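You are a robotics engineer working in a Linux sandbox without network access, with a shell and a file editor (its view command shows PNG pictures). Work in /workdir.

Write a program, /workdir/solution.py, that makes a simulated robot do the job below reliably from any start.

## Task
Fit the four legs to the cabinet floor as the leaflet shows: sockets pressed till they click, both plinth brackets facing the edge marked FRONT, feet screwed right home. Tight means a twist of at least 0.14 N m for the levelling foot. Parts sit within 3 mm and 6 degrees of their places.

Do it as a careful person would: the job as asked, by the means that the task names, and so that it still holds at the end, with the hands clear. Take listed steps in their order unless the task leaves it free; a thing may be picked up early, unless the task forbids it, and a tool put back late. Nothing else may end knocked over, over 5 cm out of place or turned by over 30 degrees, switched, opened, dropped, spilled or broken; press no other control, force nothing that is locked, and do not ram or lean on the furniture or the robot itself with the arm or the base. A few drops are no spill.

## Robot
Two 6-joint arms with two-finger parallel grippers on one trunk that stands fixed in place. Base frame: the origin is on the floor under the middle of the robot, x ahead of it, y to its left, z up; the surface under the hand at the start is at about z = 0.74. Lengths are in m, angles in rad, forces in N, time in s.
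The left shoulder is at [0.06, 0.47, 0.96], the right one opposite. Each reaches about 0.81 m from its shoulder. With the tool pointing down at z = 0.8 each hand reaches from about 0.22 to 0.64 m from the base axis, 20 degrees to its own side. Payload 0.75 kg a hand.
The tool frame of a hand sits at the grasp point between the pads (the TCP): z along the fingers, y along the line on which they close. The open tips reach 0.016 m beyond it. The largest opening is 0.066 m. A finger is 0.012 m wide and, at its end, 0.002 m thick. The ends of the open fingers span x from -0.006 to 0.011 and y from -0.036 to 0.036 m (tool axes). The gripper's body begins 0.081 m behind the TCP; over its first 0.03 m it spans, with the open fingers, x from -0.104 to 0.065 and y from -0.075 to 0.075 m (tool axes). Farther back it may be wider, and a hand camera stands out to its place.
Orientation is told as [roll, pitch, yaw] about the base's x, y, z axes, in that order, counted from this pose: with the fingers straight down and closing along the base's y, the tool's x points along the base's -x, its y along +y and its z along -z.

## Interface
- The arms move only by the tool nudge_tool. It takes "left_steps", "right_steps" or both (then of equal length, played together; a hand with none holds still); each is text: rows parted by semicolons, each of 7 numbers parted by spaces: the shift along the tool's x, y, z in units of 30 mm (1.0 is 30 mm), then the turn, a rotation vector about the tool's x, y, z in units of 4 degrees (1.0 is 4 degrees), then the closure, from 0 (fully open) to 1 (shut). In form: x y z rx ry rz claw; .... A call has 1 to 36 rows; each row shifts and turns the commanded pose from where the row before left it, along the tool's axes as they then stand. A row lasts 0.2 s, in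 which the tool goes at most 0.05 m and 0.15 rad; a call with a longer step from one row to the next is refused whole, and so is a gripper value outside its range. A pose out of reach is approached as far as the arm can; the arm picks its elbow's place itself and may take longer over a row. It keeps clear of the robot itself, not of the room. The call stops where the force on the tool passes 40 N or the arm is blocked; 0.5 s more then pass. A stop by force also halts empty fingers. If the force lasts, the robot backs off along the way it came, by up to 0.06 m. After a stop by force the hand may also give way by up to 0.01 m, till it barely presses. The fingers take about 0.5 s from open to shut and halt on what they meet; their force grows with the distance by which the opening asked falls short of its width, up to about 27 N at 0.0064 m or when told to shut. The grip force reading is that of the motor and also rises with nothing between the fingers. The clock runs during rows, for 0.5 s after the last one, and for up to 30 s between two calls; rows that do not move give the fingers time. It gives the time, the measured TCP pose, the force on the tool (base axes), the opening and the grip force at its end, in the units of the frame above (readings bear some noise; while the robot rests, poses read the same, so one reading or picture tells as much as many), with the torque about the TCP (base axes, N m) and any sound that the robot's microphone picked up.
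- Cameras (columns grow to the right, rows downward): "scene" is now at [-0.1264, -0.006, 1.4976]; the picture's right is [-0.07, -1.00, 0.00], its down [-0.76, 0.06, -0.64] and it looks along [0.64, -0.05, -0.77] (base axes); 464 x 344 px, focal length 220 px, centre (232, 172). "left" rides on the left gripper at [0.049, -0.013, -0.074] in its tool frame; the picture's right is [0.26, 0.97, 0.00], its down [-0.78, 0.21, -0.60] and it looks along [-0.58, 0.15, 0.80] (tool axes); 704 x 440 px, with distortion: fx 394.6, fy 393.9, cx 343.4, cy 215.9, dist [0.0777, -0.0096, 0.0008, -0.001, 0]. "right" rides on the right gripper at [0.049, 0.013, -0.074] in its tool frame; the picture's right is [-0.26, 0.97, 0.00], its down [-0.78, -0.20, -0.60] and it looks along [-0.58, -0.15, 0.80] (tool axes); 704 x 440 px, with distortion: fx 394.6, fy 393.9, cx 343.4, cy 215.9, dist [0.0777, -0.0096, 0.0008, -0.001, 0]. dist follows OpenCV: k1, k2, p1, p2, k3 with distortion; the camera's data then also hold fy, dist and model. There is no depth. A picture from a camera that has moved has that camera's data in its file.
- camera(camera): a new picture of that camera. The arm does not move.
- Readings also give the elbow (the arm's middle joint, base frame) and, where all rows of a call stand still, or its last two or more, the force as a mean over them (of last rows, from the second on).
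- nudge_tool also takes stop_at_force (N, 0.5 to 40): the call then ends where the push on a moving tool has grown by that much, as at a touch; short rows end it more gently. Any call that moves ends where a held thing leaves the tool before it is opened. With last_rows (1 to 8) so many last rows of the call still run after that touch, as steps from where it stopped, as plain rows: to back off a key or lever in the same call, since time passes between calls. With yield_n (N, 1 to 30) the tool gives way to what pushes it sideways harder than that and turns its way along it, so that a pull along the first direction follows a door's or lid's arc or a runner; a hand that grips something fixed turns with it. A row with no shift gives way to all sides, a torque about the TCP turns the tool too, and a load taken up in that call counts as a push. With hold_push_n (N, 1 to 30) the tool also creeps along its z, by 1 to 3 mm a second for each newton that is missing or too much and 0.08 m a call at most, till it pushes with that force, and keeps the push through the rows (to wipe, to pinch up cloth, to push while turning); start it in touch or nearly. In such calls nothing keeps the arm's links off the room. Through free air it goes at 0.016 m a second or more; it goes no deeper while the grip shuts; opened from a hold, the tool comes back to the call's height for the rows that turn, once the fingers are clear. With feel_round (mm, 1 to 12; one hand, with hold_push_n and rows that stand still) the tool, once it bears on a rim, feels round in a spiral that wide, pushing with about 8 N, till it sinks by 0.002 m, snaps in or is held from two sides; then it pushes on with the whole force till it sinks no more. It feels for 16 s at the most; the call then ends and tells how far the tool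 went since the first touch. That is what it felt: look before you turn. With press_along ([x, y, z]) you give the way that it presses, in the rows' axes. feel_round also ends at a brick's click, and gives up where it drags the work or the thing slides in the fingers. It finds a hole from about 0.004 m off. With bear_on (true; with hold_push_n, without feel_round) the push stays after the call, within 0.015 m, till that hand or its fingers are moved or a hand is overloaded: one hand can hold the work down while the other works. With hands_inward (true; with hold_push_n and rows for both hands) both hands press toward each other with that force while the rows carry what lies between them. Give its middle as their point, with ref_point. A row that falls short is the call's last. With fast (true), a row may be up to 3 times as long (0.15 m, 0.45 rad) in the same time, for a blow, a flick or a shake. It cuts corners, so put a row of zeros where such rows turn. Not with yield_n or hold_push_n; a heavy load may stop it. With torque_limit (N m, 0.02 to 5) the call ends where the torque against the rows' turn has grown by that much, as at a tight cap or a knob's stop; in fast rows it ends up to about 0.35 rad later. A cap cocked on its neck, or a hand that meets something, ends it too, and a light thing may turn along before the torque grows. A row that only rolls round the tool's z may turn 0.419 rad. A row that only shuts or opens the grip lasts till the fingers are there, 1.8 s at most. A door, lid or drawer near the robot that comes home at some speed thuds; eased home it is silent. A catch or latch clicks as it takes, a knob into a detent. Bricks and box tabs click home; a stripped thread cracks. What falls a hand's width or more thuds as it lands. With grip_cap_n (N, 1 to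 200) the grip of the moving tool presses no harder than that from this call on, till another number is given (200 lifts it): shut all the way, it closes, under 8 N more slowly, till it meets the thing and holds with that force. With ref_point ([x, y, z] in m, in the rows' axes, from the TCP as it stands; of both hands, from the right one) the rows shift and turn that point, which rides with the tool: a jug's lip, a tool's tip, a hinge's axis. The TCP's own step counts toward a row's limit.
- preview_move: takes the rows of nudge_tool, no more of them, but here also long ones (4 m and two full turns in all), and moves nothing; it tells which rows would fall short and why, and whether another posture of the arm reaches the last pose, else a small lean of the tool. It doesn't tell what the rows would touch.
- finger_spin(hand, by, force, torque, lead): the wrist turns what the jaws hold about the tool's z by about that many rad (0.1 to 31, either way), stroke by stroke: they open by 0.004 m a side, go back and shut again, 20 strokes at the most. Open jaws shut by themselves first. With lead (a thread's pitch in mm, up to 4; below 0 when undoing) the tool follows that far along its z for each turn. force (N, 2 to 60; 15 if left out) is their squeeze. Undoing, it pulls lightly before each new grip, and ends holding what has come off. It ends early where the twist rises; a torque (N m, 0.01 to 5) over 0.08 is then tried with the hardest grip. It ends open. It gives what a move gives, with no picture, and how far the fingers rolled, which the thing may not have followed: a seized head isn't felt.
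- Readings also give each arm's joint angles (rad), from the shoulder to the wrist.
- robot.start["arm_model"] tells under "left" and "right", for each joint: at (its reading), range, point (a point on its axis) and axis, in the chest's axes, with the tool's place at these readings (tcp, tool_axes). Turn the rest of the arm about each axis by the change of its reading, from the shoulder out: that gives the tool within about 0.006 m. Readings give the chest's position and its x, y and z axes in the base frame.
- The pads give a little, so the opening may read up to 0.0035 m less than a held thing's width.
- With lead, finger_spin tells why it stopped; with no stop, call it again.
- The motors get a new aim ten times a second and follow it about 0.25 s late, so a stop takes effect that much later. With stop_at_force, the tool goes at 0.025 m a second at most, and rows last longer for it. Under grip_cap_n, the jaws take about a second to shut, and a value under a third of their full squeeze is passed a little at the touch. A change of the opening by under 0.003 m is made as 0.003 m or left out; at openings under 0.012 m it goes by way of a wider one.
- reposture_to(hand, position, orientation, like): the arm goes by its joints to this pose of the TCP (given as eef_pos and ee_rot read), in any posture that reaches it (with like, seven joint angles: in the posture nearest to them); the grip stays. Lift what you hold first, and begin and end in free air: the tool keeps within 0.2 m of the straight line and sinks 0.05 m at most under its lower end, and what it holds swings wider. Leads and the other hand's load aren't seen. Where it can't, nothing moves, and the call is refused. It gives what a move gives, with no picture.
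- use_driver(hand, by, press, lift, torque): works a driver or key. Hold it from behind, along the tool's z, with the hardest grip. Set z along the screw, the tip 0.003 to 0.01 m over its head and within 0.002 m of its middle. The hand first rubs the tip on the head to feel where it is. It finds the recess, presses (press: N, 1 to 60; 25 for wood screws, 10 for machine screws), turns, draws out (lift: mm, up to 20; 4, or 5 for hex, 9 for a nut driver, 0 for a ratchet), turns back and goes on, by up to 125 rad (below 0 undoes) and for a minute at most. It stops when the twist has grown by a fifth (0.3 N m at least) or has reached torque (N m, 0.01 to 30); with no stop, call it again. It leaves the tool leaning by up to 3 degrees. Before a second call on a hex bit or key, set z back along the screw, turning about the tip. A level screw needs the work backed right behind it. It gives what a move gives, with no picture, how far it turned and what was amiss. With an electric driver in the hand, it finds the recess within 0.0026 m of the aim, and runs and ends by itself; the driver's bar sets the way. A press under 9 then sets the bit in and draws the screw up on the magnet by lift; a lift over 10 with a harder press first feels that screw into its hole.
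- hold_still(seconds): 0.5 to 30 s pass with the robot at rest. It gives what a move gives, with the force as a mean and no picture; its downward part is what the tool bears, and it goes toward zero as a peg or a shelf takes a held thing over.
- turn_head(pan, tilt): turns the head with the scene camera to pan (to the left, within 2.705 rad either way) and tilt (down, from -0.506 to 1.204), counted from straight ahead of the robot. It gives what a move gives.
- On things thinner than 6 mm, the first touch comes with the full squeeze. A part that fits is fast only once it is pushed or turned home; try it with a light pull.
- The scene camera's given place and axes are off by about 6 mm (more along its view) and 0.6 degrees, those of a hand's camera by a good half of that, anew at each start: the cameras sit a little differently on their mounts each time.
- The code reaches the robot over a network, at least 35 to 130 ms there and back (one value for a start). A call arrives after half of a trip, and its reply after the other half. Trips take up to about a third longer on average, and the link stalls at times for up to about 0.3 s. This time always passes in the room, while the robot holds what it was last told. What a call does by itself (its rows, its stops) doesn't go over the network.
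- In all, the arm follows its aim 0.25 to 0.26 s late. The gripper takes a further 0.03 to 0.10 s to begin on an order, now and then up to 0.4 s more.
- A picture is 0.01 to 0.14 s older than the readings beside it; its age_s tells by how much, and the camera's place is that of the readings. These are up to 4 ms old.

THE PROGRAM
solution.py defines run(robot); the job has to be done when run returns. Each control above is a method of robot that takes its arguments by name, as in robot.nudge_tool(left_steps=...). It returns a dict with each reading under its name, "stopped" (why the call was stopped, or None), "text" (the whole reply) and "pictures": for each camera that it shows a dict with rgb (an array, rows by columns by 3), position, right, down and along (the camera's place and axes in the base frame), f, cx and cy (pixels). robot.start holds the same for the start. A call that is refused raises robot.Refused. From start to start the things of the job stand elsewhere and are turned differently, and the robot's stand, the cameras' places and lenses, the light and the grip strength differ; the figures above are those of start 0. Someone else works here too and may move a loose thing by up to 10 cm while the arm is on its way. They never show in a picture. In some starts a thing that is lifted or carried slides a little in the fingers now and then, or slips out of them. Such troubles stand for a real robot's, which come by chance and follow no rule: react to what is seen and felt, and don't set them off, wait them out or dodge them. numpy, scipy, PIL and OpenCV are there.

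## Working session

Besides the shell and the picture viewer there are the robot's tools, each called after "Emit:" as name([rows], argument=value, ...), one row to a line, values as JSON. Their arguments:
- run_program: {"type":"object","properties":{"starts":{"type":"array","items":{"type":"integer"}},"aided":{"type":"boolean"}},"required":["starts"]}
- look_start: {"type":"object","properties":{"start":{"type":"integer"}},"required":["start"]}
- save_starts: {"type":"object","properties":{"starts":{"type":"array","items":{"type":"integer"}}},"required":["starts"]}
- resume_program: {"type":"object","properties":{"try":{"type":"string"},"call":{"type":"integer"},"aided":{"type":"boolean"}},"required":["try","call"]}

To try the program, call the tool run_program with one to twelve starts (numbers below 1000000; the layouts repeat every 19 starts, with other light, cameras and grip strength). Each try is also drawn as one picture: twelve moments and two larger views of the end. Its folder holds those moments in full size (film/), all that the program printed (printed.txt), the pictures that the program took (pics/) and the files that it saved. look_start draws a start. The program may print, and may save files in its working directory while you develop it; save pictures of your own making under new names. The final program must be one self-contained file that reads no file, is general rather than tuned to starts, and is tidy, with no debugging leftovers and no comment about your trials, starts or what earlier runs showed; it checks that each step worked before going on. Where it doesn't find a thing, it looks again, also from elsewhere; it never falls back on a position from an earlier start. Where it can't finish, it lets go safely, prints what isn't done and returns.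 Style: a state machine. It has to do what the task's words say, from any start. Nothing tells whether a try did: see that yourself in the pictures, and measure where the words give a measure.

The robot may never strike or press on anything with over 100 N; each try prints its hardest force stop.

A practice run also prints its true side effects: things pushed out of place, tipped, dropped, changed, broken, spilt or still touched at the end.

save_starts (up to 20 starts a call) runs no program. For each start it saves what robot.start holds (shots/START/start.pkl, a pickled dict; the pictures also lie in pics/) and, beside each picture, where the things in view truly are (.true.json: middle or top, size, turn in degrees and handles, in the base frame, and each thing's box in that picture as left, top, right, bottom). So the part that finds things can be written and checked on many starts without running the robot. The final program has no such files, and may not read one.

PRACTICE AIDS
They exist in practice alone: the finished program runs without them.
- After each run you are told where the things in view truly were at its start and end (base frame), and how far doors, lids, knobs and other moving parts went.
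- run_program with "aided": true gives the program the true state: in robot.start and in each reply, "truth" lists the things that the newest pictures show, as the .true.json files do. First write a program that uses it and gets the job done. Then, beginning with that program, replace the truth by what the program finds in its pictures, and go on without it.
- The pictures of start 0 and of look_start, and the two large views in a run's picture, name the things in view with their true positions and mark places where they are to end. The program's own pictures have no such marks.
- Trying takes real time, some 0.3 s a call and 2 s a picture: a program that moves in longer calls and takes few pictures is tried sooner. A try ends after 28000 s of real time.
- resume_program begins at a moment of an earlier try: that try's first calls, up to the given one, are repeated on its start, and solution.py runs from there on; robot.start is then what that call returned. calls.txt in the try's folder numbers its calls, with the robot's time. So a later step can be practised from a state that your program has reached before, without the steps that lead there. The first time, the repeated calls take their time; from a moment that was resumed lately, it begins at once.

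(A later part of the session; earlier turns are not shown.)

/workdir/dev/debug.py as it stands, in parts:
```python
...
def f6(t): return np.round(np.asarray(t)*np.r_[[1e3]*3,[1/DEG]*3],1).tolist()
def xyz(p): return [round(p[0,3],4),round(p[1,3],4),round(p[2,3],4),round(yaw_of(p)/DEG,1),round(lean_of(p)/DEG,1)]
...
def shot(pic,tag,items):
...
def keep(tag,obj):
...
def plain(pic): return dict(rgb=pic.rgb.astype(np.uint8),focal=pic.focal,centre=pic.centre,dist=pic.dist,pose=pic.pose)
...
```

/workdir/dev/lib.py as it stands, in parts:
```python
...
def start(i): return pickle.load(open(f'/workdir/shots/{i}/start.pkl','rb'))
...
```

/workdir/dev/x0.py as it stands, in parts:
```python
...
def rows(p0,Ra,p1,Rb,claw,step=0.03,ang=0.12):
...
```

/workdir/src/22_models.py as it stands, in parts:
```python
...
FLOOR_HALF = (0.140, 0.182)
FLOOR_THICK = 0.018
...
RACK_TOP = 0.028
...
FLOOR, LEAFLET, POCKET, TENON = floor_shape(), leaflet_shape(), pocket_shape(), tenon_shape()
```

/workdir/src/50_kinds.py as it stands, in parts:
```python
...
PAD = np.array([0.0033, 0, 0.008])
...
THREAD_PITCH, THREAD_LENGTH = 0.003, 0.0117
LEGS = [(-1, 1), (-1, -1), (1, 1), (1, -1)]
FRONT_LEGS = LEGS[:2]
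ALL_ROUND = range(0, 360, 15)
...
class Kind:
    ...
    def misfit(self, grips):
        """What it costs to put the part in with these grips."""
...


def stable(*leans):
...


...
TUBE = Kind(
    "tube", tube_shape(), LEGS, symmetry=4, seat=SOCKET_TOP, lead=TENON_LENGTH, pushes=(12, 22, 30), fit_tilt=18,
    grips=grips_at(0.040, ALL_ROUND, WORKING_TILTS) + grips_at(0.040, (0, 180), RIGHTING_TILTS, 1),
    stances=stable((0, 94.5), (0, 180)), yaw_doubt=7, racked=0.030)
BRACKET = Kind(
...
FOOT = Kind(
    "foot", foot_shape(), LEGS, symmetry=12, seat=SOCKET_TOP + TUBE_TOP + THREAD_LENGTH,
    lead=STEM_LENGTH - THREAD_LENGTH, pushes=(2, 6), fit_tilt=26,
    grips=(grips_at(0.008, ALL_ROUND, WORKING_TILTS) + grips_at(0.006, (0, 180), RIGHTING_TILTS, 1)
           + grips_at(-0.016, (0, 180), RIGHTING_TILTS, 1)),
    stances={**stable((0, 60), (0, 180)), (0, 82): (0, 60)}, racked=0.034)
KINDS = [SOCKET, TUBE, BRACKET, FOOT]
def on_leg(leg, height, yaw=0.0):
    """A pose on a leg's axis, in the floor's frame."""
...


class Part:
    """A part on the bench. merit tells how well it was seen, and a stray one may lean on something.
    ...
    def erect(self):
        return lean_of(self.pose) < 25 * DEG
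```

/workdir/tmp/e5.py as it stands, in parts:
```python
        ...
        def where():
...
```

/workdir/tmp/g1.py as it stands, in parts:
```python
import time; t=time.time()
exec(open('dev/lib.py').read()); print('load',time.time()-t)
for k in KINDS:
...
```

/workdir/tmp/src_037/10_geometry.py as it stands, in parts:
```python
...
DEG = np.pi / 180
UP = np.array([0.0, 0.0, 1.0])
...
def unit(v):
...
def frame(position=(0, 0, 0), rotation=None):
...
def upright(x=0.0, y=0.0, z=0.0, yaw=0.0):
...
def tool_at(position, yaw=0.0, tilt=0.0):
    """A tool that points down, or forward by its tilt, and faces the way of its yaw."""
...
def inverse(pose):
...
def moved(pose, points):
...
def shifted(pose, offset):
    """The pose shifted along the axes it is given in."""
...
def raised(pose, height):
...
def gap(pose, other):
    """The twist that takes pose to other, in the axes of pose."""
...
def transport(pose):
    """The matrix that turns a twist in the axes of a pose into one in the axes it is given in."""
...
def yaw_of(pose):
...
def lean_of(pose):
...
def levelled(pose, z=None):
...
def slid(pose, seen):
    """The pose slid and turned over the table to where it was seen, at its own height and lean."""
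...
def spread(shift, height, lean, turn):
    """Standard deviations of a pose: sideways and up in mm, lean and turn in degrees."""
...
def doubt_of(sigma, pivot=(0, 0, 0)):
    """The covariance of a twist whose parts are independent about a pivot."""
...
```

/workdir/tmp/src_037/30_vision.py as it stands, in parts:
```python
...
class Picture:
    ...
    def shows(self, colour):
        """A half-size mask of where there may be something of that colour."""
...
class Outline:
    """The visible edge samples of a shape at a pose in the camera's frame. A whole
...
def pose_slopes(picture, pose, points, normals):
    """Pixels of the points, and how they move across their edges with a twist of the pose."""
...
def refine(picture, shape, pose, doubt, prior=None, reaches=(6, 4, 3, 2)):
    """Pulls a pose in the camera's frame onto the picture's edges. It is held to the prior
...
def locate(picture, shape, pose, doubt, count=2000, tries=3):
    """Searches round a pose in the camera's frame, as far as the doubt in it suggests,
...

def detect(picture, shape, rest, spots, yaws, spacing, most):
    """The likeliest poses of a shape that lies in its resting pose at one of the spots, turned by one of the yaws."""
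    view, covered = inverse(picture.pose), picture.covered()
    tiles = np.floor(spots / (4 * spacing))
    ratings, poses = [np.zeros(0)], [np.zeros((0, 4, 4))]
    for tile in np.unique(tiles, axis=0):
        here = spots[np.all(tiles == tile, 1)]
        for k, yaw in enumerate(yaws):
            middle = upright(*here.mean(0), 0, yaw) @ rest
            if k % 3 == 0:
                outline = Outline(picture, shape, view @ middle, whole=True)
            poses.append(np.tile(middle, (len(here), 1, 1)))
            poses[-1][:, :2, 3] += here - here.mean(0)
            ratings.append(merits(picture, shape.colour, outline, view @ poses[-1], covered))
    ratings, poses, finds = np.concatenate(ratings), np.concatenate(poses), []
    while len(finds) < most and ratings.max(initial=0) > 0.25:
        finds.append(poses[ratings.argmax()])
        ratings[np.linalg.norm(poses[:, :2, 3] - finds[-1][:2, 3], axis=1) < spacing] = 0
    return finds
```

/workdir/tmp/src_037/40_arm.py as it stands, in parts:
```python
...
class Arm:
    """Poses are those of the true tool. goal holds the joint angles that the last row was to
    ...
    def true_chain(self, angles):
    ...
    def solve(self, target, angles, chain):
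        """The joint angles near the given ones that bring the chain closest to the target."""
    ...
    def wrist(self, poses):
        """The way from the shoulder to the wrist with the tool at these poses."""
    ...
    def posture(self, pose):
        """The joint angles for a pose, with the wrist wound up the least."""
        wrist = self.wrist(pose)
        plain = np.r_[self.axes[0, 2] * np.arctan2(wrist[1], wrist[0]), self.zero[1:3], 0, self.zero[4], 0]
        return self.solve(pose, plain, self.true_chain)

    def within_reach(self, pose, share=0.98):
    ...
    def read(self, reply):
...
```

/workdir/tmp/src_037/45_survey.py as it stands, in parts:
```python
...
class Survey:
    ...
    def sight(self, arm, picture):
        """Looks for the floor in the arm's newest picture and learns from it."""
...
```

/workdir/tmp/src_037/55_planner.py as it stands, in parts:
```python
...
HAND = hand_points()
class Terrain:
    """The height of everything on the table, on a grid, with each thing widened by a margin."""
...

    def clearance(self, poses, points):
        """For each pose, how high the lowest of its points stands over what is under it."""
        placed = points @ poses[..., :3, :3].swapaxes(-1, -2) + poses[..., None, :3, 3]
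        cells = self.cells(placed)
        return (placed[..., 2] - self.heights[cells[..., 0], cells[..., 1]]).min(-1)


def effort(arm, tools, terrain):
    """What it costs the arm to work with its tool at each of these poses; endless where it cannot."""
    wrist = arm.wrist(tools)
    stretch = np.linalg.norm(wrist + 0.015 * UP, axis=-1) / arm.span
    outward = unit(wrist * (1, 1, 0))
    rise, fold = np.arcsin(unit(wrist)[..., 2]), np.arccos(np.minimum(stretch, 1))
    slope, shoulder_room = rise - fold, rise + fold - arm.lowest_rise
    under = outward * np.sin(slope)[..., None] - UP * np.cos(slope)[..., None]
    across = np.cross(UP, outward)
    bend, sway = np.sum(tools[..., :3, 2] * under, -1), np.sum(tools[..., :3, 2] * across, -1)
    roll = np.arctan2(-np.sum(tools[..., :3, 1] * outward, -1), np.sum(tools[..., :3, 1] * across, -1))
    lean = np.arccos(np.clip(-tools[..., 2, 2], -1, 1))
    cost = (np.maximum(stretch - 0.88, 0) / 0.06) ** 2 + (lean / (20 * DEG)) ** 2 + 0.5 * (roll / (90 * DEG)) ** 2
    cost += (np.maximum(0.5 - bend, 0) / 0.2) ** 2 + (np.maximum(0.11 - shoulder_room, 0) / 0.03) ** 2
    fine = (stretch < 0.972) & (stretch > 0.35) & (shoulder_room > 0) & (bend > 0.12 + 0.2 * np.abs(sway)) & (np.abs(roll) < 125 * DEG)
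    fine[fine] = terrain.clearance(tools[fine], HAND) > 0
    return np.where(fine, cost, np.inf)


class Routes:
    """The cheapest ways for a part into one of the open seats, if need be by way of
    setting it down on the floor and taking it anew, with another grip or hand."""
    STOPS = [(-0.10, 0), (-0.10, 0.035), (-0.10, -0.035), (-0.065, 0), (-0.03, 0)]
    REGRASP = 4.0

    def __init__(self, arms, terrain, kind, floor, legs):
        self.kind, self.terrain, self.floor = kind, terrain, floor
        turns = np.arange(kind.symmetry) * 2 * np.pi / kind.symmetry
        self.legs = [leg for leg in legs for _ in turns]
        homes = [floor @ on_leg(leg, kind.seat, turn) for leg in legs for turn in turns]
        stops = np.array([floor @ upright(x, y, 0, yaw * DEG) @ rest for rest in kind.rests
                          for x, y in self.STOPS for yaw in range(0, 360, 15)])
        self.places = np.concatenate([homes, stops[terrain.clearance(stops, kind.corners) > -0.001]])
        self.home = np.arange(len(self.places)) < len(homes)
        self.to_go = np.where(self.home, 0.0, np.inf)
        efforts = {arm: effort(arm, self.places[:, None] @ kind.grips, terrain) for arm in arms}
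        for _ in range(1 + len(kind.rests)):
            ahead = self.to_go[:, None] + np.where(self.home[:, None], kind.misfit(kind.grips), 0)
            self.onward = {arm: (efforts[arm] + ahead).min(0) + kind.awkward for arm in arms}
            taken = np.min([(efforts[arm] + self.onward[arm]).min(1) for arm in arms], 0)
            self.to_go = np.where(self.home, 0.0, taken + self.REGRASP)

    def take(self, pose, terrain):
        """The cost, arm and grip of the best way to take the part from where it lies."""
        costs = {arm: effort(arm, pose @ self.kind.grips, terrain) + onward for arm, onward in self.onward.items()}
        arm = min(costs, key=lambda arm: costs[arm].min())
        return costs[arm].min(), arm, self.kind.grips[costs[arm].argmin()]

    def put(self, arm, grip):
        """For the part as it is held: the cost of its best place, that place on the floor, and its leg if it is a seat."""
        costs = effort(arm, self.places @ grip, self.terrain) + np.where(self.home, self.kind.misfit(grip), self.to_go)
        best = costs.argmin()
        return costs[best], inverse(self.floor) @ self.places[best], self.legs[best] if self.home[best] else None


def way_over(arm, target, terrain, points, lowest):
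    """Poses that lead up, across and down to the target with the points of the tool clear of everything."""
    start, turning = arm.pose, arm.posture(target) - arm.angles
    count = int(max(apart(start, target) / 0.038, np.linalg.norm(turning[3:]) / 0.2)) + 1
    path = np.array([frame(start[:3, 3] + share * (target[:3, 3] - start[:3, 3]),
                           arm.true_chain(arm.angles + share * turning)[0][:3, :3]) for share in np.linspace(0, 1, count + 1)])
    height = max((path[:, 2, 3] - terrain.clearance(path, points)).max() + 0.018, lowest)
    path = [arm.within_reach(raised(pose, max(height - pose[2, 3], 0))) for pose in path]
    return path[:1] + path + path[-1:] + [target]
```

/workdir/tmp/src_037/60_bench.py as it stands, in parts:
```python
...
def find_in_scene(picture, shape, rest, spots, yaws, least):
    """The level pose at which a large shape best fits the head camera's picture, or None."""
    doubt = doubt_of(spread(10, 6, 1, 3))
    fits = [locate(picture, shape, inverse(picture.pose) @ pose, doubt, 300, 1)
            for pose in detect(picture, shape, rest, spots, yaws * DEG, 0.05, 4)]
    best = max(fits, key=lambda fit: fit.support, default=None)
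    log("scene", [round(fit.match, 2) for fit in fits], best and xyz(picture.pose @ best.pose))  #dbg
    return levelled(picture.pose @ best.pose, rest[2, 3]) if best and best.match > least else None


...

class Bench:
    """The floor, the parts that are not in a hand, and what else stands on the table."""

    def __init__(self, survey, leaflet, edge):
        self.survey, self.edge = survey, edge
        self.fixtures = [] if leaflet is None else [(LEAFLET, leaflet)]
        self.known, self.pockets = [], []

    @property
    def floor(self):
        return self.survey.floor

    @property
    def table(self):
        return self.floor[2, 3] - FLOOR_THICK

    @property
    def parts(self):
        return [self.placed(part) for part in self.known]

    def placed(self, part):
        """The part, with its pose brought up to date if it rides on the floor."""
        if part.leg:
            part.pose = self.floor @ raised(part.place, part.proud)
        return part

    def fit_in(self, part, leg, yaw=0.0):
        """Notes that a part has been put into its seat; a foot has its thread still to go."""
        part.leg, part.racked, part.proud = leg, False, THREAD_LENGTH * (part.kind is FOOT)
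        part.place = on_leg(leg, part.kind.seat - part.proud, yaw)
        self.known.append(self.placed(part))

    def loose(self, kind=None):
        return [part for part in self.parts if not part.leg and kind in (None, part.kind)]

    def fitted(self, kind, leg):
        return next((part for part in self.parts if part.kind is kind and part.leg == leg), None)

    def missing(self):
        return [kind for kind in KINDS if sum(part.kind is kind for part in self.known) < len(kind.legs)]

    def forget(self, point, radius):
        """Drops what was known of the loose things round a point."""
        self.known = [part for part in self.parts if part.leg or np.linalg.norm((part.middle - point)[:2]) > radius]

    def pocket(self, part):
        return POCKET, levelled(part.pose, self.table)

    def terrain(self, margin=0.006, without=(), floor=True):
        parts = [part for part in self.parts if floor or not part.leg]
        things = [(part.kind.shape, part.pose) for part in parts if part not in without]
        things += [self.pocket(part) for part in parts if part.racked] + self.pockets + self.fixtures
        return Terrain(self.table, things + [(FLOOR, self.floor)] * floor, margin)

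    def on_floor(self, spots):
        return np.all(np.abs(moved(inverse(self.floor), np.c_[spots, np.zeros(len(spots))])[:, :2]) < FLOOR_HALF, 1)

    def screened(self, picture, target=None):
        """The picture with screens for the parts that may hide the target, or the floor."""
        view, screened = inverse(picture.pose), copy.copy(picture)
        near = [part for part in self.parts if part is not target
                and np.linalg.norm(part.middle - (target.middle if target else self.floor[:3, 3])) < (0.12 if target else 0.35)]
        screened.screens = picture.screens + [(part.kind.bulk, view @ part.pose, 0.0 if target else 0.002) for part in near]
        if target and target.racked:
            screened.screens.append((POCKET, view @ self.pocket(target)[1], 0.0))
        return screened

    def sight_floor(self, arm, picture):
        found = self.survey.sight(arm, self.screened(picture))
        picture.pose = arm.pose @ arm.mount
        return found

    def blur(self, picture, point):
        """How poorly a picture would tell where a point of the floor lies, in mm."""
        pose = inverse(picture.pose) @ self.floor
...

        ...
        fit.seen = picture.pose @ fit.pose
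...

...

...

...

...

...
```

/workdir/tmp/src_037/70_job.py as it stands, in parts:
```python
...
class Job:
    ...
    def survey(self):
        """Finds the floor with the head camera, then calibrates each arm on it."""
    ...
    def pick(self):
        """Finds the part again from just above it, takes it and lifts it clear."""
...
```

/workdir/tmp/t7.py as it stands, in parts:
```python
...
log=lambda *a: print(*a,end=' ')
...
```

```bash
cd /workdir; python3 - <<'E'
p='src/55_planner.py'; s=open(p).read()
a=s.index('class Routes:'); b=s.index('def way_over')
s=s[:a]+'''class Routes:
    """The cheapest ways for a part into one of the open seats, if need be by way of setting it
    down on the floor and taking it anew: with another grip or hand, or to stand it upright."""
    STOPS = np.mgrid[-0.1:0.05:0.035, -0.035:0.04:0.035].reshape(2, -1).T
    REGRASP = 4.0

    def __init__(self, arms, terrain, edge, kind, floor, legs, toppled):
        self.kind, self.terrain, self.floor = kind, terrain, floor
        turns = np.arange(kind.symmetry) * 2 * np.pi / kind.symmetry
        self.legs = [leg for leg in legs for _ in turns]
        homes = np.array([floor @ on_leg(leg, kind.seat, turn) for leg in legs for turn in turns])
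        spots = np.array([floor @ upright(x, y, 0, yaw * DEG) for x, y in self.STOPS for yaw in ALL_ROUND])
        stances = slice(None if toppled else 1)
        released = spots[:, None] @ kind.releases[stances]
        settled = released @ kind.tipping[stances]
        free = np.minimum(terrain.clearance(released, kind.corners), terrain.clearance(settled, kind.corners)) > -0.001
        released, settled = released[free], settled[free]
        risk = 2 * np.any(np.abs(released - settled) > 0.01, (1, 2)) + 30 * np.maximum(edge + 0.13 - settled[:, 0, 3], 0)
        self.places = np.concatenate([homes, released])
        fitting = {arm: effort(arm, homes[:, None] @ kind.grips, terrain).min(0) + kind.misfit(kind.grips) for arm in arms}
        putting = {arm: effort(arm, released[:, None] @ kind.grips, terrain) for arm in arms}
        taking = {arm: effort(arm, settled[:, None] @ kind.grips, terrain) if toppled else putting[arm] for arm in arms}
        self.onward = {arm: fitting[arm] + kind.awkward for arm in arms}
        for _ in range(5):
            self.to_go = np.min([(taking[arm] + self.onward[arm]).min(1) for arm in arms], 0) + self.REGRASP + risk
            by_stop = {arm: (putting[arm] + self.to_go[:, None]).min(0, initial=np.inf) for arm in arms}
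            self.onward = {arm: np.minimum(fitting[arm], by_stop[arm]) + kind.awkward for arm in arms}

    def take(self, pose, terrain, failed):
        """The cost, arm and grip of the best way to take the part, away from the tool poses that have failed."""
        tools = pose @ self.kind.grips
        doubt = sum(3 * (np.linalg.norm((tools - tool)[:, :3] * (1, 1, 1, 20), axis=(1, 2)) < 0.6) for tool in failed)
        costs = {arm: effort(arm, tools, terrain) + onward + doubt for arm, onward in self.onward.items()}
        arm = min(costs, key=lambda arm: costs[arm].min())
        return costs[arm].min(), arm, self.kind.grips[costs[arm].argmin()]

    def put(self, arm, grip, regrasp):
        """For the part as it is held: the cost of its best place, that place on the floor, and its leg if it is a seat."""
        fitting = np.full(len(self.legs), np.inf if regrasp else self.kind.misfit(grip))
        costs = effort(arm, self.places @ grip, self.terrain) + np.r_[fitting, self.to_go]
        best = costs.argmin()
        return costs[best], inverse(self.floor) @ self.places[best], self.legs[best] if best < len(self.legs) else None


'''+s[b:]
open(p,'w').write(s)
E
cat > tmp/p1.py <<'E'
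exec(open('dev/lib.py').read())
import types
def fake(i):
    st=start(i); r=types.SimpleNamespace(start=st); return [Arm(r,'left'),Arm(r,'right')]
arms=fake(0)
floor=upright(0.43,0,0.758,0.05)
def terrain(done,extra=()):
    th=[(FLOOR,floor),(LEAFLET,upright(0.8,0,0.74))]
    for k in KINDS[:done]:
        th+=[(k.shape,floor@on_leg(l,k.seat)) for l in k.legs]
    return Terrain(0.74,th+list(extra),0.006)
def desc(tool):
    z=tool[:3,2]; return 'lean %2d dir %4d camside %+.2f'%(np.arccos(-z[2])/DEG,np.arctan2(z[1],z[0])/DEG,tool[2,0])
if __name__=='__main__':
  for n,k in enumerate(KINDS):
    T=terrain(n)
    for top in (False,True):
        t=time.time(); R=Routes(arms,T,0.28,k,floor,k.legs[:1],top); print(k.name,top,'%.1fs'%(time.time()-t),len(R.places),np.isfinite(R.to_go).mean().round(2))
    for rest in k.rests:
        pose=upright(0.45,-0.3,0.74,0.7)@rest; print('  rest',round(lean_of(rest)/DEG))
        for step in range(6):
            c,arm,g=R.take(pose,T,[])
            if c==np.inf: print('    NO WAY'); break
            c2,place,leg=R.put(arm,g,False)
            print('    %.1f %s h%.3f pick[%s] put[%s] -> lean %d'%(c,arm.side,moved(g,PAD)[2],desc(pose@g),desc(floor@place@g),lean_of(place)/DEG),place[:2,3].round(2),leg)
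            if leg: break
            pose=k.settled(floor@place)
E
python3 tmp/p1.py
```

```text
socket False 0.2s 362 1.0
socket True 2.0s 2522 0.97
  rest 0
    6.5 right h0.021 pick[lean  7 dir   40 camside -0.14] put[lean  7 dir   47 camside -0.14] -> lean 0 [-0.03  0.  ] None
    1.5 left h0.021 pick[lean  7 dir  -42 camside -0.14] put[lean  7 dir  -87 camside -0.14] -> lean 0 [-0.09  0.14] (-1, 1)
  rest 108
    18.6 right h0.021 pick[lean 43 dir  130 camside +0.69] put[lean 46 dir    2 camside -0.72] -> lean 18 [-0.03  0.04] None
    0.6 left h0.021 pick[lean  0 dir  170 camside +0.00] put[lean  0 dir    0 camside +0.00] -> lean 0 [-0.09  0.14] (-1, 1)
  rest 126
    22.2 right h0.002 pick[lean 40 dir -139 camside +0.65] put[lean 57 dir  122 camside -0.84] -> lean 27 [-0.03  0.04] None
    0.9 left h0.021 pick[lean  7 dir  -57 camside -0.14] put[lean  7 dir    2 camside -0.14] -> lean 0 [-0.09  0.14] (-1, 1)
  rest 180
    29.6 right h0.003 pick[lean 25 dir -139 camside +0.42] put[lean 29 dir   62 camside -0.49] -> lean 125 [0.01 0.04] None
    20.8 left h0.021 pick[lean 46 dir -117 camside -0.73] put[lean 50 dir -132 camside +0.78] -> lean 27 [-0.03  0.04] None
    0.7 left h0.021 pick[lean  0 dir  170 camside -0.00] put[lean  0 dir    0 camside +0.00] -> lean 0 [-0.09  0.14] (-1, 1)
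tube False 0.7s 364 1.0
tube True 1.5s 1077 0.73
  rest 0
    6.5 right h0.040 pick[lean  7 dir   25 camside -0.14] put[lean  7 dir   62 camside -0.14] -> lean 0 [-0.03  0.  ] None
    1.3 left h0.040 pick[lean  7 dir  -57 camside -0.14] put[lean  7 dir  -42 camside -0.14] -> lean 0 [-0.09  0.14] (-1, 1)
  rest 94
    23.2 right h0.040 pick[lean 23 dir -139 camside +0.40] put[lean 71 dir  137 camside -0.95] -> lean 0 [-0.06  0.  ] None
    0.9 left h0.040 pick[lean  7 dir  -72 camside -0.14] put[lean  7 dir  -27 camside -0.14] -> lean 0 [-0.09  0.14] (-1, 1)
  rest 180
    NO WAY
bracket False 0.2s 361 1.0
bracket True 1.1s 1081 1.0
  rest 0
    7.1 right h0.011 pick[lean  7 dir   40 camside -0.14] put[lean  7 dir   17 camside -0.14] -> lean 0 [-0.06  0.  ] None
    1.3 left h0.011 pick[lean  0 dir    0 camside +0.00] put[lean  0 dir    0 camside +0.00] -> lean 0 [-0.09  0.14] (-1, 1)
  rest 90
    17.4 right h0.011 pick[lean 17 dir   40 camside -0.31] put[lean 47 dir    2 camside +0.73] -> lean 25 [-0.06  0.04] None
    1.1 left h0.011 pick[lean  0 dir -177 camside +0.00] put[lean  0 dir    0 camside +0.00] -> lean 0 [-0.09  0.14] (-1, 1)
foot False 0.5s 372 1.0
foot True 2.5s 1452 1.0
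  rest 0
    6.0 right h0.008 pick[lean  7 dir   25 camside -0.14] put[lean  7 dir   47 camside -0.14] -> lean 0 [-0.03  0.  ] None
    1.0 left h0.008 pick[lean  7 dir  -57 camside -0.14] put[lean  7 dir  -57 camside -0.14] -> lean 0 [-0.09  0.14] (-1, 1)
  rest 60
    10.8 right h0.008 pick[lean 32 dir -173 camside +0.31] put[lean 36 dir   17 camside -0.59] -> lean 0 [0.01 0.04] None
    0.7 left h0.008 pick[lean  7 dir  -42 camside -0.14] put[lean  7 dir  -57 camside -0.14] -> lean 0 [-0.09  0.14] (-1, 1)
  rest 180
    37.0 right h-0.016 pick[lean 10 dir -139 camside +0.19] put[lean 10 dir    2 camside +0.19] -> lean 180 [-0.06 -0.04] None
    29.2 left h-0.016 pick[lean 52 dir    2 camside +0.80] put[lean 45 dir -147 camside -0.71] -> lean 82 [-0.06  0.04] None
    6.7 left h0.008 pick[lean 37 dir   32 camside +0.62] put[lean 21 dir  -57 camside -0.37] -> lean 0 [-0.09  0.14] (-1, 1)
```

```bash
cd /workdir; python3 - <<'E'
p='src/55_planner.py'; s=open(p).read()
a=s.index('def effort('); b=s.index('class Routes:')
s=s[:a]+'''def effort(arm, tools, terrain):
    """What it costs the arm to work with its tool at each of these poses; endless where it cannot."""
    wrist, (x, y, z) = arm.wrist(tools), np.moveaxis(tools[..., :3, :3], -1, 0)
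    stretch = np.linalg.norm(wrist + 0.015 * UP, axis=-1) / arm.span
    outward = unit(wrist * (1, 1, 0))
    rise, fold = np.arcsin(unit(wrist)[..., 2]), np.arccos(np.minimum(stretch, 1))
    slope, shoulder_room = (rise - fold)[..., None], rise + fold - arm.lowest_rise
    forearm = outward * np.cos(slope) + UP * np.sin(slope)
    hinge = np.cross(forearm, z)
    bend = np.sum(hinge * np.cross(UP, outward), -1)
    sway = np.sqrt(np.maximum(np.sum(hinge ** 2, -1) - bend ** 2, 0))
    roll = np.arctan2(np.sum(hinge * x, -1), np.sum(hinge * y, -1))
    lean = np.arccos(np.clip(-z[..., 2], -1, 1))
    cost = (np.maximum(stretch - 0.88, 0) / 0.06) ** 2 + (lean / (20 * DEG)) ** 2 + 0.5 * (roll / (90 * DEG)) ** 2
    cost += (np.maximum(0.5 - bend, 0) / 0.2) ** 2 + (np.maximum(0.11 - shoulder_room, 0) / 0.03) ** 2
    cost += (np.maximum(np.abs(roll) - 110 * DEG, 0) / (20 * DEG)) ** 2
    fine = (stretch < 0.972) & (stretch > 0.35) & (shoulder_room > 0) & (np.abs(roll) < 150 * DEG)
    fine &= (bend > 0.12 + 0.2 * sway) & (np.sum(forearm * z, -1) > np.cos(arm.limits[1, 4] - 0.2))
    fine[fine] = terrain.clearance(tools[fine], HAND) > 0
    return np.where(fine, cost, np.inf)


'''+s[b:]
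open(p,'w').write(s)
p='src/50_kinds.py'; s=open(p).read()
s=s.replace('stances=stable((0, 94.5), (0, 180))','stances=stable((0, 94.5))')
open(p,'w').write(s)
E
cat > tmp/p2.py <<'E'
__name__='x'
exec(open('tmp/p1.py').read())
rng=np.random.default_rng(0); T=terrain(0)
for arm in arms:
    tools=np.array([frame((rng.uniform(0.25,0.78),rng.uniform(-0.5,0.5),rng.uniform(0.76,0.88)),Rotation.random(random_state=rng.integers(1e9)).as_matrix()) for _ in range(12000)])
    e=effort(arm,tools,T); ok=tools[e<22]; print(arm.side,len(ok),arm.limits.round(2))
    Q=[];bad=0
    for t in ok:
        q=arm.posture(t); m=gap(arm.true_chain(q)[0],t); Q.append(q)
        if np.abs(m).max()>1e-3: bad+=1; print('bad',q.round(2),f6(m),desc(t)) if bad<6 else 0
    Q=np.array(Q); print('bad',bad,Q.min(0).round(2),Q.max(0).round(2))
E
python3 tmp/p2.py
```

```text
left 568 [[-3.05 -1.82  0.03 -3.05 -1.83 -3.05]
 [ 3.05  1.22  3.11  3.05  2.2   3.05]]
bad [-0.22  0.31  2.03  1.07  0.44 -3.05] [0.0, -0.2, 0.0, 0.0, -0.0, 54.2] lean 39 dir  -23 camside +0.49
bad [ 0.15  0.67  1.76  1.23  1.23 -3.05] [0.0, -0.1, 0.0, 0.0, -0.0, 45.8] lean 62 dir  -99 camside -0.09
bad [ 1.03  0.5   1.93 -0.8   0.65  3.05] [-0.0, 0.1, 0.0, -0.0, 0.0, -40.1] lean 28 dir    6 camside +0.19
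bad 3 [-0.69 -0.22  0.69 -1.23  0.14 -3.05] [1.46 1.2  2.64 1.24 1.98 3.05]
right 583 [[-3.05 -1.82  0.03 -3.05 -1.83 -3.05]
 [ 3.05  1.22  3.11  3.05  2.2   3.05]]
bad [ 0.71  0.27  2.45 -1.18  0.8   3.05] [0.1, -0.1, 0.1, 0.0, 0.0, 51.2] lean 41 dir  -46 camside -0.11
bad [-0.33  0.43  1.95  1.    0.92 -3.05] [-0.0, 0.1, 0.0, -0.0, -0.0, -43.4] lean 42 dir   61 camside +0.10
bad 2 [-0.88 -0.14  0.68 -1.24  0.11 -3.05] [1.31 1.2  2.62 1.23 1.98 3.05]
```

```bash
cd /workdir; python3 - <<'E'
p='src/40_arm.py'; s=open(p).read()
s=s.replace('''        return self.solve(pose, plain, self.true_chain)
''','''        angles = self.solve(pose, plain, self.true_chain)
        if abs(angles[5]) < self.limits[1, 5]:
            return angles
        return self.solve(pose, angles * (1, 1, 1, 1, 1, -1), self.true_chain)
''')
open(p,'w').write(s)
p='src/55_planner.py'; s=open(p).read()
s=s.replace('''    def clearance(self, poses, points):
        """For each pose, how high the lowest of its points stands over what is under it."""
        placed = points @ poses[..., :3, :3].swapaxes(-1, -2) + poses[..., None, :3, 3]
        cells = self.cells(placed)
        return (placed[..., 2] - self.heights[cells[..., 0], cells[..., 1]]).min(-1)
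''','''    def under(self, points):
        cells = self.cells(points)
        return self.heights[cells[..., 0], cells[..., 1]]

    def clearance(self, poses, points):
        """For each pose, how high the lowest of its points stands over what is under it."""
        placed = points @ poses[..., :3, :3].swapaxes(-1, -2) + poses[..., None, :3, 3]
        return (placed[..., 2] - self.under(placed)).min(-1)
''')
open(p,'w').write(s)

p='src/60_bench.py'; s=open(p).read()
a=s.index('class Bench:')
s=s[:a]+'''class Bench:
    """The floor, the parts that are not in a hand, the rack's pockets and the leaflet."""

    def __init__(self, survey, leaflet, edge):
        self.survey, self.edge = survey, edge
        self.fixtures = [] if leaflet is None else [(LEAFLET, leaflet)]
        self.known, self.pockets = [], []

    @property
    def floor(self):
        return self.survey.floor

    @property
    def table(self):
        return self.floor[2, 3] - FLOOR_THICK

    @property
    def parts(self):
        return [self.placed(part) for part in self.known]

    def placed(self, part):
        """The part, with its pose brought up to date if it rides on the floor."""
        if part.leg:
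            part.pose = self.floor @ raised(part.place, part.proud)
        return part

    def fit_in(self, part, leg, yaw=0.0):
        """Notes that a part has been put into its seat; a foot has its thread still to go."""
        part.leg, part.racked, part.proud = leg, False, THREAD_LENGTH * (part.kind is FOOT)
        part.place = on_leg(leg, part.kind.seat - part.proud, yaw)
        self.known.append(self.placed(part))

    def loose(self, kind=None):
        return [part for part in self.parts if not part.leg and kind in (None, part.kind)]

    def fitted(self, kind, leg):
        return next((part for part in self.parts if part.kind is kind and part.leg == leg), None)

    def missing(self):
        return [kind for kind in KINDS if sum(part.kind is kind for part in self.known) < len(kind.legs)]

    def forget(self, point, radius):
        """Drops what was known of the parts that lie about near a point."""
        self.known = [part for part in self.parts
                      if part.leg or part.racked or np.linalg.norm((part.middle - point)[:2]) > radius]

    def forget_rack(self):
        self.known, self.pockets = [part for part in self.known if not part.racked], []

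    def note_rack(self):
        """Takes the pockets from the parts in them. The tubes' square ends are hidden, but turned like the rows."""
        parts = [part for part in self.parts if part.racked]
        if len(parts) >= len(self.pockets):
            ways = [complex(*(a.pose - b.pose)[:2, 3]) for a in parts for b in parts if a is not b and a.kind is b.kind]
            yaw = np.angle(sum(way ** 4 / abs(way) ** 2 for way in ways)) / 4
            self.pockets = [upright(*part.pose[:2, 3], self.table, yaw) for part in parts]
        for part in parts:
            part.pose = upright(*part.pose[:3, 3], yaw_of(self.pockets[0]))

    def terrain(self, margin=0.006, parts=None, floor=True):
        """The heights of all that is known, or of the fixed things and the given parts."""
        things = [(part.kind.shape, part.pose) for part in (self.parts if parts is None else parts)]
        things += [(POCKET, pocket) for pocket in self.pockets] + self.fixtures + [(FLOOR, self.floor)] * floor
        return Terrain(self.table, things, margin)

    def terrain_round(self, part):
        return self.terrain(parts=[other for other in self.parts if other is not part])

    def on_floor(self, part):
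        return np.all(np.abs(moved(inverse(self.floor), part.middle)[:2]) < FLOOR_HALF)

    def work_place(self, arms, legs, origin):
        """The place nearest to its origin at which the floor has these legs in easy reach and over
        the table, and to which it can slide without meeting anything."""
        floor, terrain = self.floor, self.terrain(0.008, self.loose(), floor=False)
        rim = np.vstack(FLOOR.points[:4])[::2] + (0.002 - FLOOR_THICK) * UP
        options = np.mgrid[-0.2:0.001:0.01, -0.1:0.101:0.01, -20:21:4].reshape(3, -1).T
        places = np.array([shifted(origin, (x, y, 0)) @ upright(yaw=yaw * DEG) for x, y, yaw in options])
        tools = np.array([places @ on_leg(leg, FOOT.seat + 0.02) @ tool_at((0, 0, 0)) for leg in legs])
        stretch = np.min([np.linalg.norm(arm.wrist(tools), axis=-1) / arm.span for arm in arms], 0).max(0)
        overhang = self.edge - np.min([(places @ on_leg(leg, 0))[:, 0, 3] for leg in FRONT_LEGS], 0)
        blocked = sum(terrain.clearance(floor + share * (places - floor), rim) < 0 for share in np.linspace(0.2, 1, 5))
        way = np.hypot(*options.T[:2]) + 0.1 * np.abs(options[:, 2] * DEG)
        best = np.argmin(100 * np.maximum(stretch - 0.935, 0) + 60 * np.maximum(overhang, 0) + 3 * blocked + 10 * way)
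        log("work place", options[best], round(stretch[best], 3), blocked[best], round(overhang[best], 3))  #dbg
        return places[best]

    # Measuring in the hands' pictures

    def screened(self, picture, target=None):
        """The picture with screens for what may hide the target, or else the floor."""
        middle, radius, margin = (target.middle, 0.12, 0.0) if target else (self.floor[:3, 3], 0.35, 0.002)
        things = [(part.kind.bulk, part.pose) for part in self.parts
                  if part is not target and np.linalg.norm(part.middle - middle) < radius]
        if target and target.racked:
            things.append((POCKET, levelled(target.pose, self.table)))
        if target and target.stray:
            things += self.fixtures
        screened = copy.copy(picture)
        screened.screens = picture.screens + [(shape, inverse(picture.pose) @ pose, margin) for shape, pose in things]
        return screened

    def sight_floor(self, arm, picture):
        found = self.survey.sight(arm, self.screened(picture))
        picture.pose = arm.pose @ arm.mount
        return found

    def blur(self, picture, point):
        """How poorly a picture would tell where a point of the floor lies, in mm."""
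        pose = inverse(picture.pose) @ self.floor
        outline = Outline(self.screened(picture), FLOOR, pose)
        slopes = pose_slopes(picture, pose, outline.points, outline.normals)[1] @ transport(frame(point))[:, [0, 1, 5]]
        doubt = np.linalg.inv(slopes.T @ slopes / 36 ** 2 + 1e3 * np.eye(3))
        return 1e3 * np.sqrt(np.diag(doubt) @ (1, 1, 0.05 ** 2)) + max(70 - len(slopes), 0) / 2

    def examine(self, picture, part, sigma, count=1500):
        """Fits a part near where it is expected; sigma is the spread of its pose. Gives the fit and its pose."""
        if part.kind.round and part.erect:
            sigma = np.r_[sigma[:5], 0.1 * DEG]
        level = transport(frame(part.kind.centre, part.pose[:3, :3].T))
        doubt = level @ doubt_of(sigma) @ level.T
        if part.kind is TUBE and not part.erect:
            doubt[5, 5] += (20 * DEG) ** 2
        expected = inverse(picture.pose) @ part.pose
        fit = locate(self.screened(picture, part), part.kind.shape, expected, doubt, count, 1 + (count > 500))
        return fit, picture.pose @ fit.pose

    def measure(self, picture, part, shift, count):
        """Corrects the pose of a loose part by up to about so many mm. A stray one that fits poorly
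        as it would rest by itself is tried as if it leaned on something."""
        fit, seen = self.examine(picture, part, spread(shift, 0.7, 0.4, 6), count)
        pose = slid(part.pose, seen)
        if part.stray and 0.25 < fit.match < 0.85:
            leaning, seen = self.examine(picture, part, spread(6, 6, 9, 8), 4000)
            log("leaning", part.kind.name, round(fit.match, 2), round(leaning.match, 2), int(leaning.support), xyz(seen))  #dbg
            if leaning.match > max(fit.match + 0.1, 0.72):
                fit, pose = leaning, seen
                if part.kind.round and lean_of(pose) > ERECT:
                    pose = pose @ upright(yaw=np.arctan2(-pose[2, 1], -pose[2, 0]))
        return fit, pose

    def confirm(self, picture, part):
        """Looks for a loose part where it is expected, and corrects its place."""
        fit, pose = self.measure(picture, part, 8, 1500)
        log("confirm", part.kind.name, round(fit.match, 2), int(fit.support), f6(gap(part.pose, pose)))  #dbg
        shot(picture, part.kind.name, [(part.kind.shape, fit.pose)])  #dbg
        if fit.match < 0.55 or fit.support < 50:
            return False
        part.pose = pose
        return True

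    def tenon_turn(self, picture, tube):
        """By how much a standing tube's square end is turned from what is believed; zero if that does not show."""
        picture, pose = self.screened(picture, tube), inverse(picture.pose) @ tube.pose
        fits = [refine(picture, TENON, pose @ upright(yaw=yaw * DEG), doubt_of(spread(0.4, 0.4, 0.1, 0.5)), reaches=(3, 2))
                for yaw in range(-45, 45, 3)]
        best = max(fits, key=lambda fit: fit.match * fit.support)
        log("tenon", round(best.match, 2), int(best.support), f6(gap(pose, best.pose)))  #dbg
        shot(picture, "tenon", [(TENON, best.pose)])  #dbg
        return gap(pose, best.pose)[5] if best.match > 0.7 and best.support > 15 else 0.0

    def candidates(self, picture, kind, strays):
        """Parts of a kind that may be in the picture: as they are laid out, or as strays may come to rest."""
        mask, ground = picture.shows(kind.shape.colour), self.terrain(0, [])
        stands = [(frame((0, 0, kind.racked)), 0.0, True) if kind.racked else (kind.rests[0], 0.0, False)]
        if strays:
            stands = stands * bool(kind.racked) + [(rest, level, False) for rest in kind.rests
                                                   for level in (0.0, FLOOR_THICK, RACK_TOP)]
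        for rest, level, racked in stands:
            rest = raised(rest, self.table + level)
            middle = moved(rest, kind.centre)
            spots = picture.spots(mask, middle[2], 0.004, 0.55)
            if not racked:
                spots = spots[np.abs(ground.under(spots) - self.table - level) < 0.003]
            elif strays and self.pockets:
                spots = spots[np.min([np.linalg.norm(spots - pocket[:2, 3], axis=1) for pocket in self.pockets], 0) < 0.01]
            turns = kind.symmetry if abs(rest[2, 2]) > 0.99 else 1
            yaws = [0.0] if kind.round and turns > 1 else np.arange(0, 360 / turns, 10) * DEG
            for pose in detect(picture, kind.shape, shifted(rest, middle * (-1, -1, 0)), spots, yaws, len(kind.legs) + 2):
                yield Part(kind, pose, racked, stray=strays and not racked)

    def take_stock(self, picture, strays=False):
        """Adds the parts that the picture shows, where no better seen one is known."""
        for kind in self.missing():
            settled = [part for part in self.parts if part.leg or part.merit > 0.8]
            for part in self.candidates(picture, kind, strays):
                rivals = [other for other in self.parts if np.linalg.norm((other.middle - part.middle)[:2]) < 0.032]
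                if any(other in settled for other in rivals):
                    continue
                known, self.known = self.known, [other for other in self.known if other not in rivals]
                fit, part.pose = self.measure(picture, part, 3, 150)
                part.merit = fit.match * min(fit.support / 100, 1)
                found = fit.match > 0.68 and part.merit > max([0.55] + [other.merit for other in rivals])
                self.known = self.known + [part] if found else known
                if found: log("stock", kind.name, part.racked, round(fit.match, 2), int(fit.support), xyz(part.pose))  #dbg
        self.note_rack()
        shot(picture, "stock", [(part.kind.shape, inverse(picture.pose) @ part.pose) for part in self.parts])  #dbg
        keep("stock", (plain(picture), self.floor, picture.screens[0][1]))  #dbg
'''
s=s.replace('yaws * DEG, 0.05, 4)]','yaws * DEG, 4, 0.05)]')
open(p,'w').write(s)
p='src/30_vision.py'; s=open(p).read()
s=s.replace('''


def detect(picture, shape, rest, spots, yaws, spacing, most):''','''

def detect(picture, shape, rest, spots, yaws, most, spacing=0.025):''')
open(p,'w').write(s)
p='src/50_kinds.py'; s=open(p).read()
s=s.replace("lean_of(self.pose) < 25 * DEG","lean_of(self.pose) < ERECT").replace("LEGS = [(-1, 1)","ERECT = 25 * DEG\nLEGS = [(-1, 1)",1)
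open(p,'w').write(s)
E
python3 tmp/p2.py; cat tmp/t4.py; cat tmp/t7.py
```

```text
left 568 [[-3.05 -1.82  0.03 -3.05 -1.83 -3.05]
 [ 3.05  1.22  3.11  3.05  2.2   3.05]]
bad 0 [-0.69 -0.22  0.69 -1.23  0.14 -2.63] [1.46 1.2  2.64 1.24 1.98 2.62]
right 583 [[-3.05 -1.82  0.03 -3.05 -1.83 -3.05]
 [ 3.05  1.22  3.11  3.05  2.2   3.05]]
bad 0 [-0.88 -0.14  0.68 -1.24  0.11 -2.62] [1.31 1.2  2.62 1.23 1.98 2.61]
import sys; sys.path.insert(0,'dev')
from lib import *
class S: pass
for s in (0,3,5,15,16):
    b=None; t0=time.time()
    for f in sorted(glob.glob(f'runs/021_start{s}/k*_scan.pkl')):
        d,side,mount,F,tr=pickle.load(open(f,'rb')); pic=revive(d); pic.screens=[(finger_shape(0.066),inverse(mount),0.0007)]
        if b is None: sv=S(); sv.floor=F; b=Bench(sv,None)
        b.take_stock(pic)
    r=S(); r.start=start(s); arms=[Arm(r,'left'),Arm(r,'right')]
    print(s,'%.1f'%(time.time()-t0),[(p.kind.name[0],round(p.merit,2)) for p in b.parts],[round(yaw_of(p.pose)/DEG,1) for p in b.parts if p.racked][0],xyz(b.work_place(arms)))
import sys; sys.path.insert(0,'dev')
from lib import *
class R: pass
NM={'socket':'leg socket','tube':'leg tube','foot':'levelling foot','bracket':'plinth bracket'}
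Z={'socket':0.751,'tube':0.770,'foot':0.774,'bracket':0.74}
log=lambda *a: print(*a,end=' ')
import lib; lib.log=log
for s in range(19):
    r=R(); r.start=start(s); arms=[Arm(r,'left'),Arm(r,'right')]; T=truth(s)
    tp=lambda t,z: upright(*t['centre'][:2],z,(t['yaw']+90)*DEG)
    F=tp([t for t in T if t['name']=='cabinet floor'][0],0.758)
    e=find_table_edge(Picture(r.start['pictures']['scene']),F)
    b=Bench(Survey(arms,F),None,e)
    b.known=[Part(k,tp(t,Z[k.name]),k.racked is not None) for k in KINDS for t in T if t['name']==NM[k.name]]
    so=sorted([p for p in b.known if p.kind is SOCKET],key=lambda p:apart(p.pose,F))
    b.known=[p for p in b.known if p not in so[:2]]
    print(s,round(e,3),np.array(xyz(F))[[0,1,3]],end=' '); b.work_place(arms); print()
```

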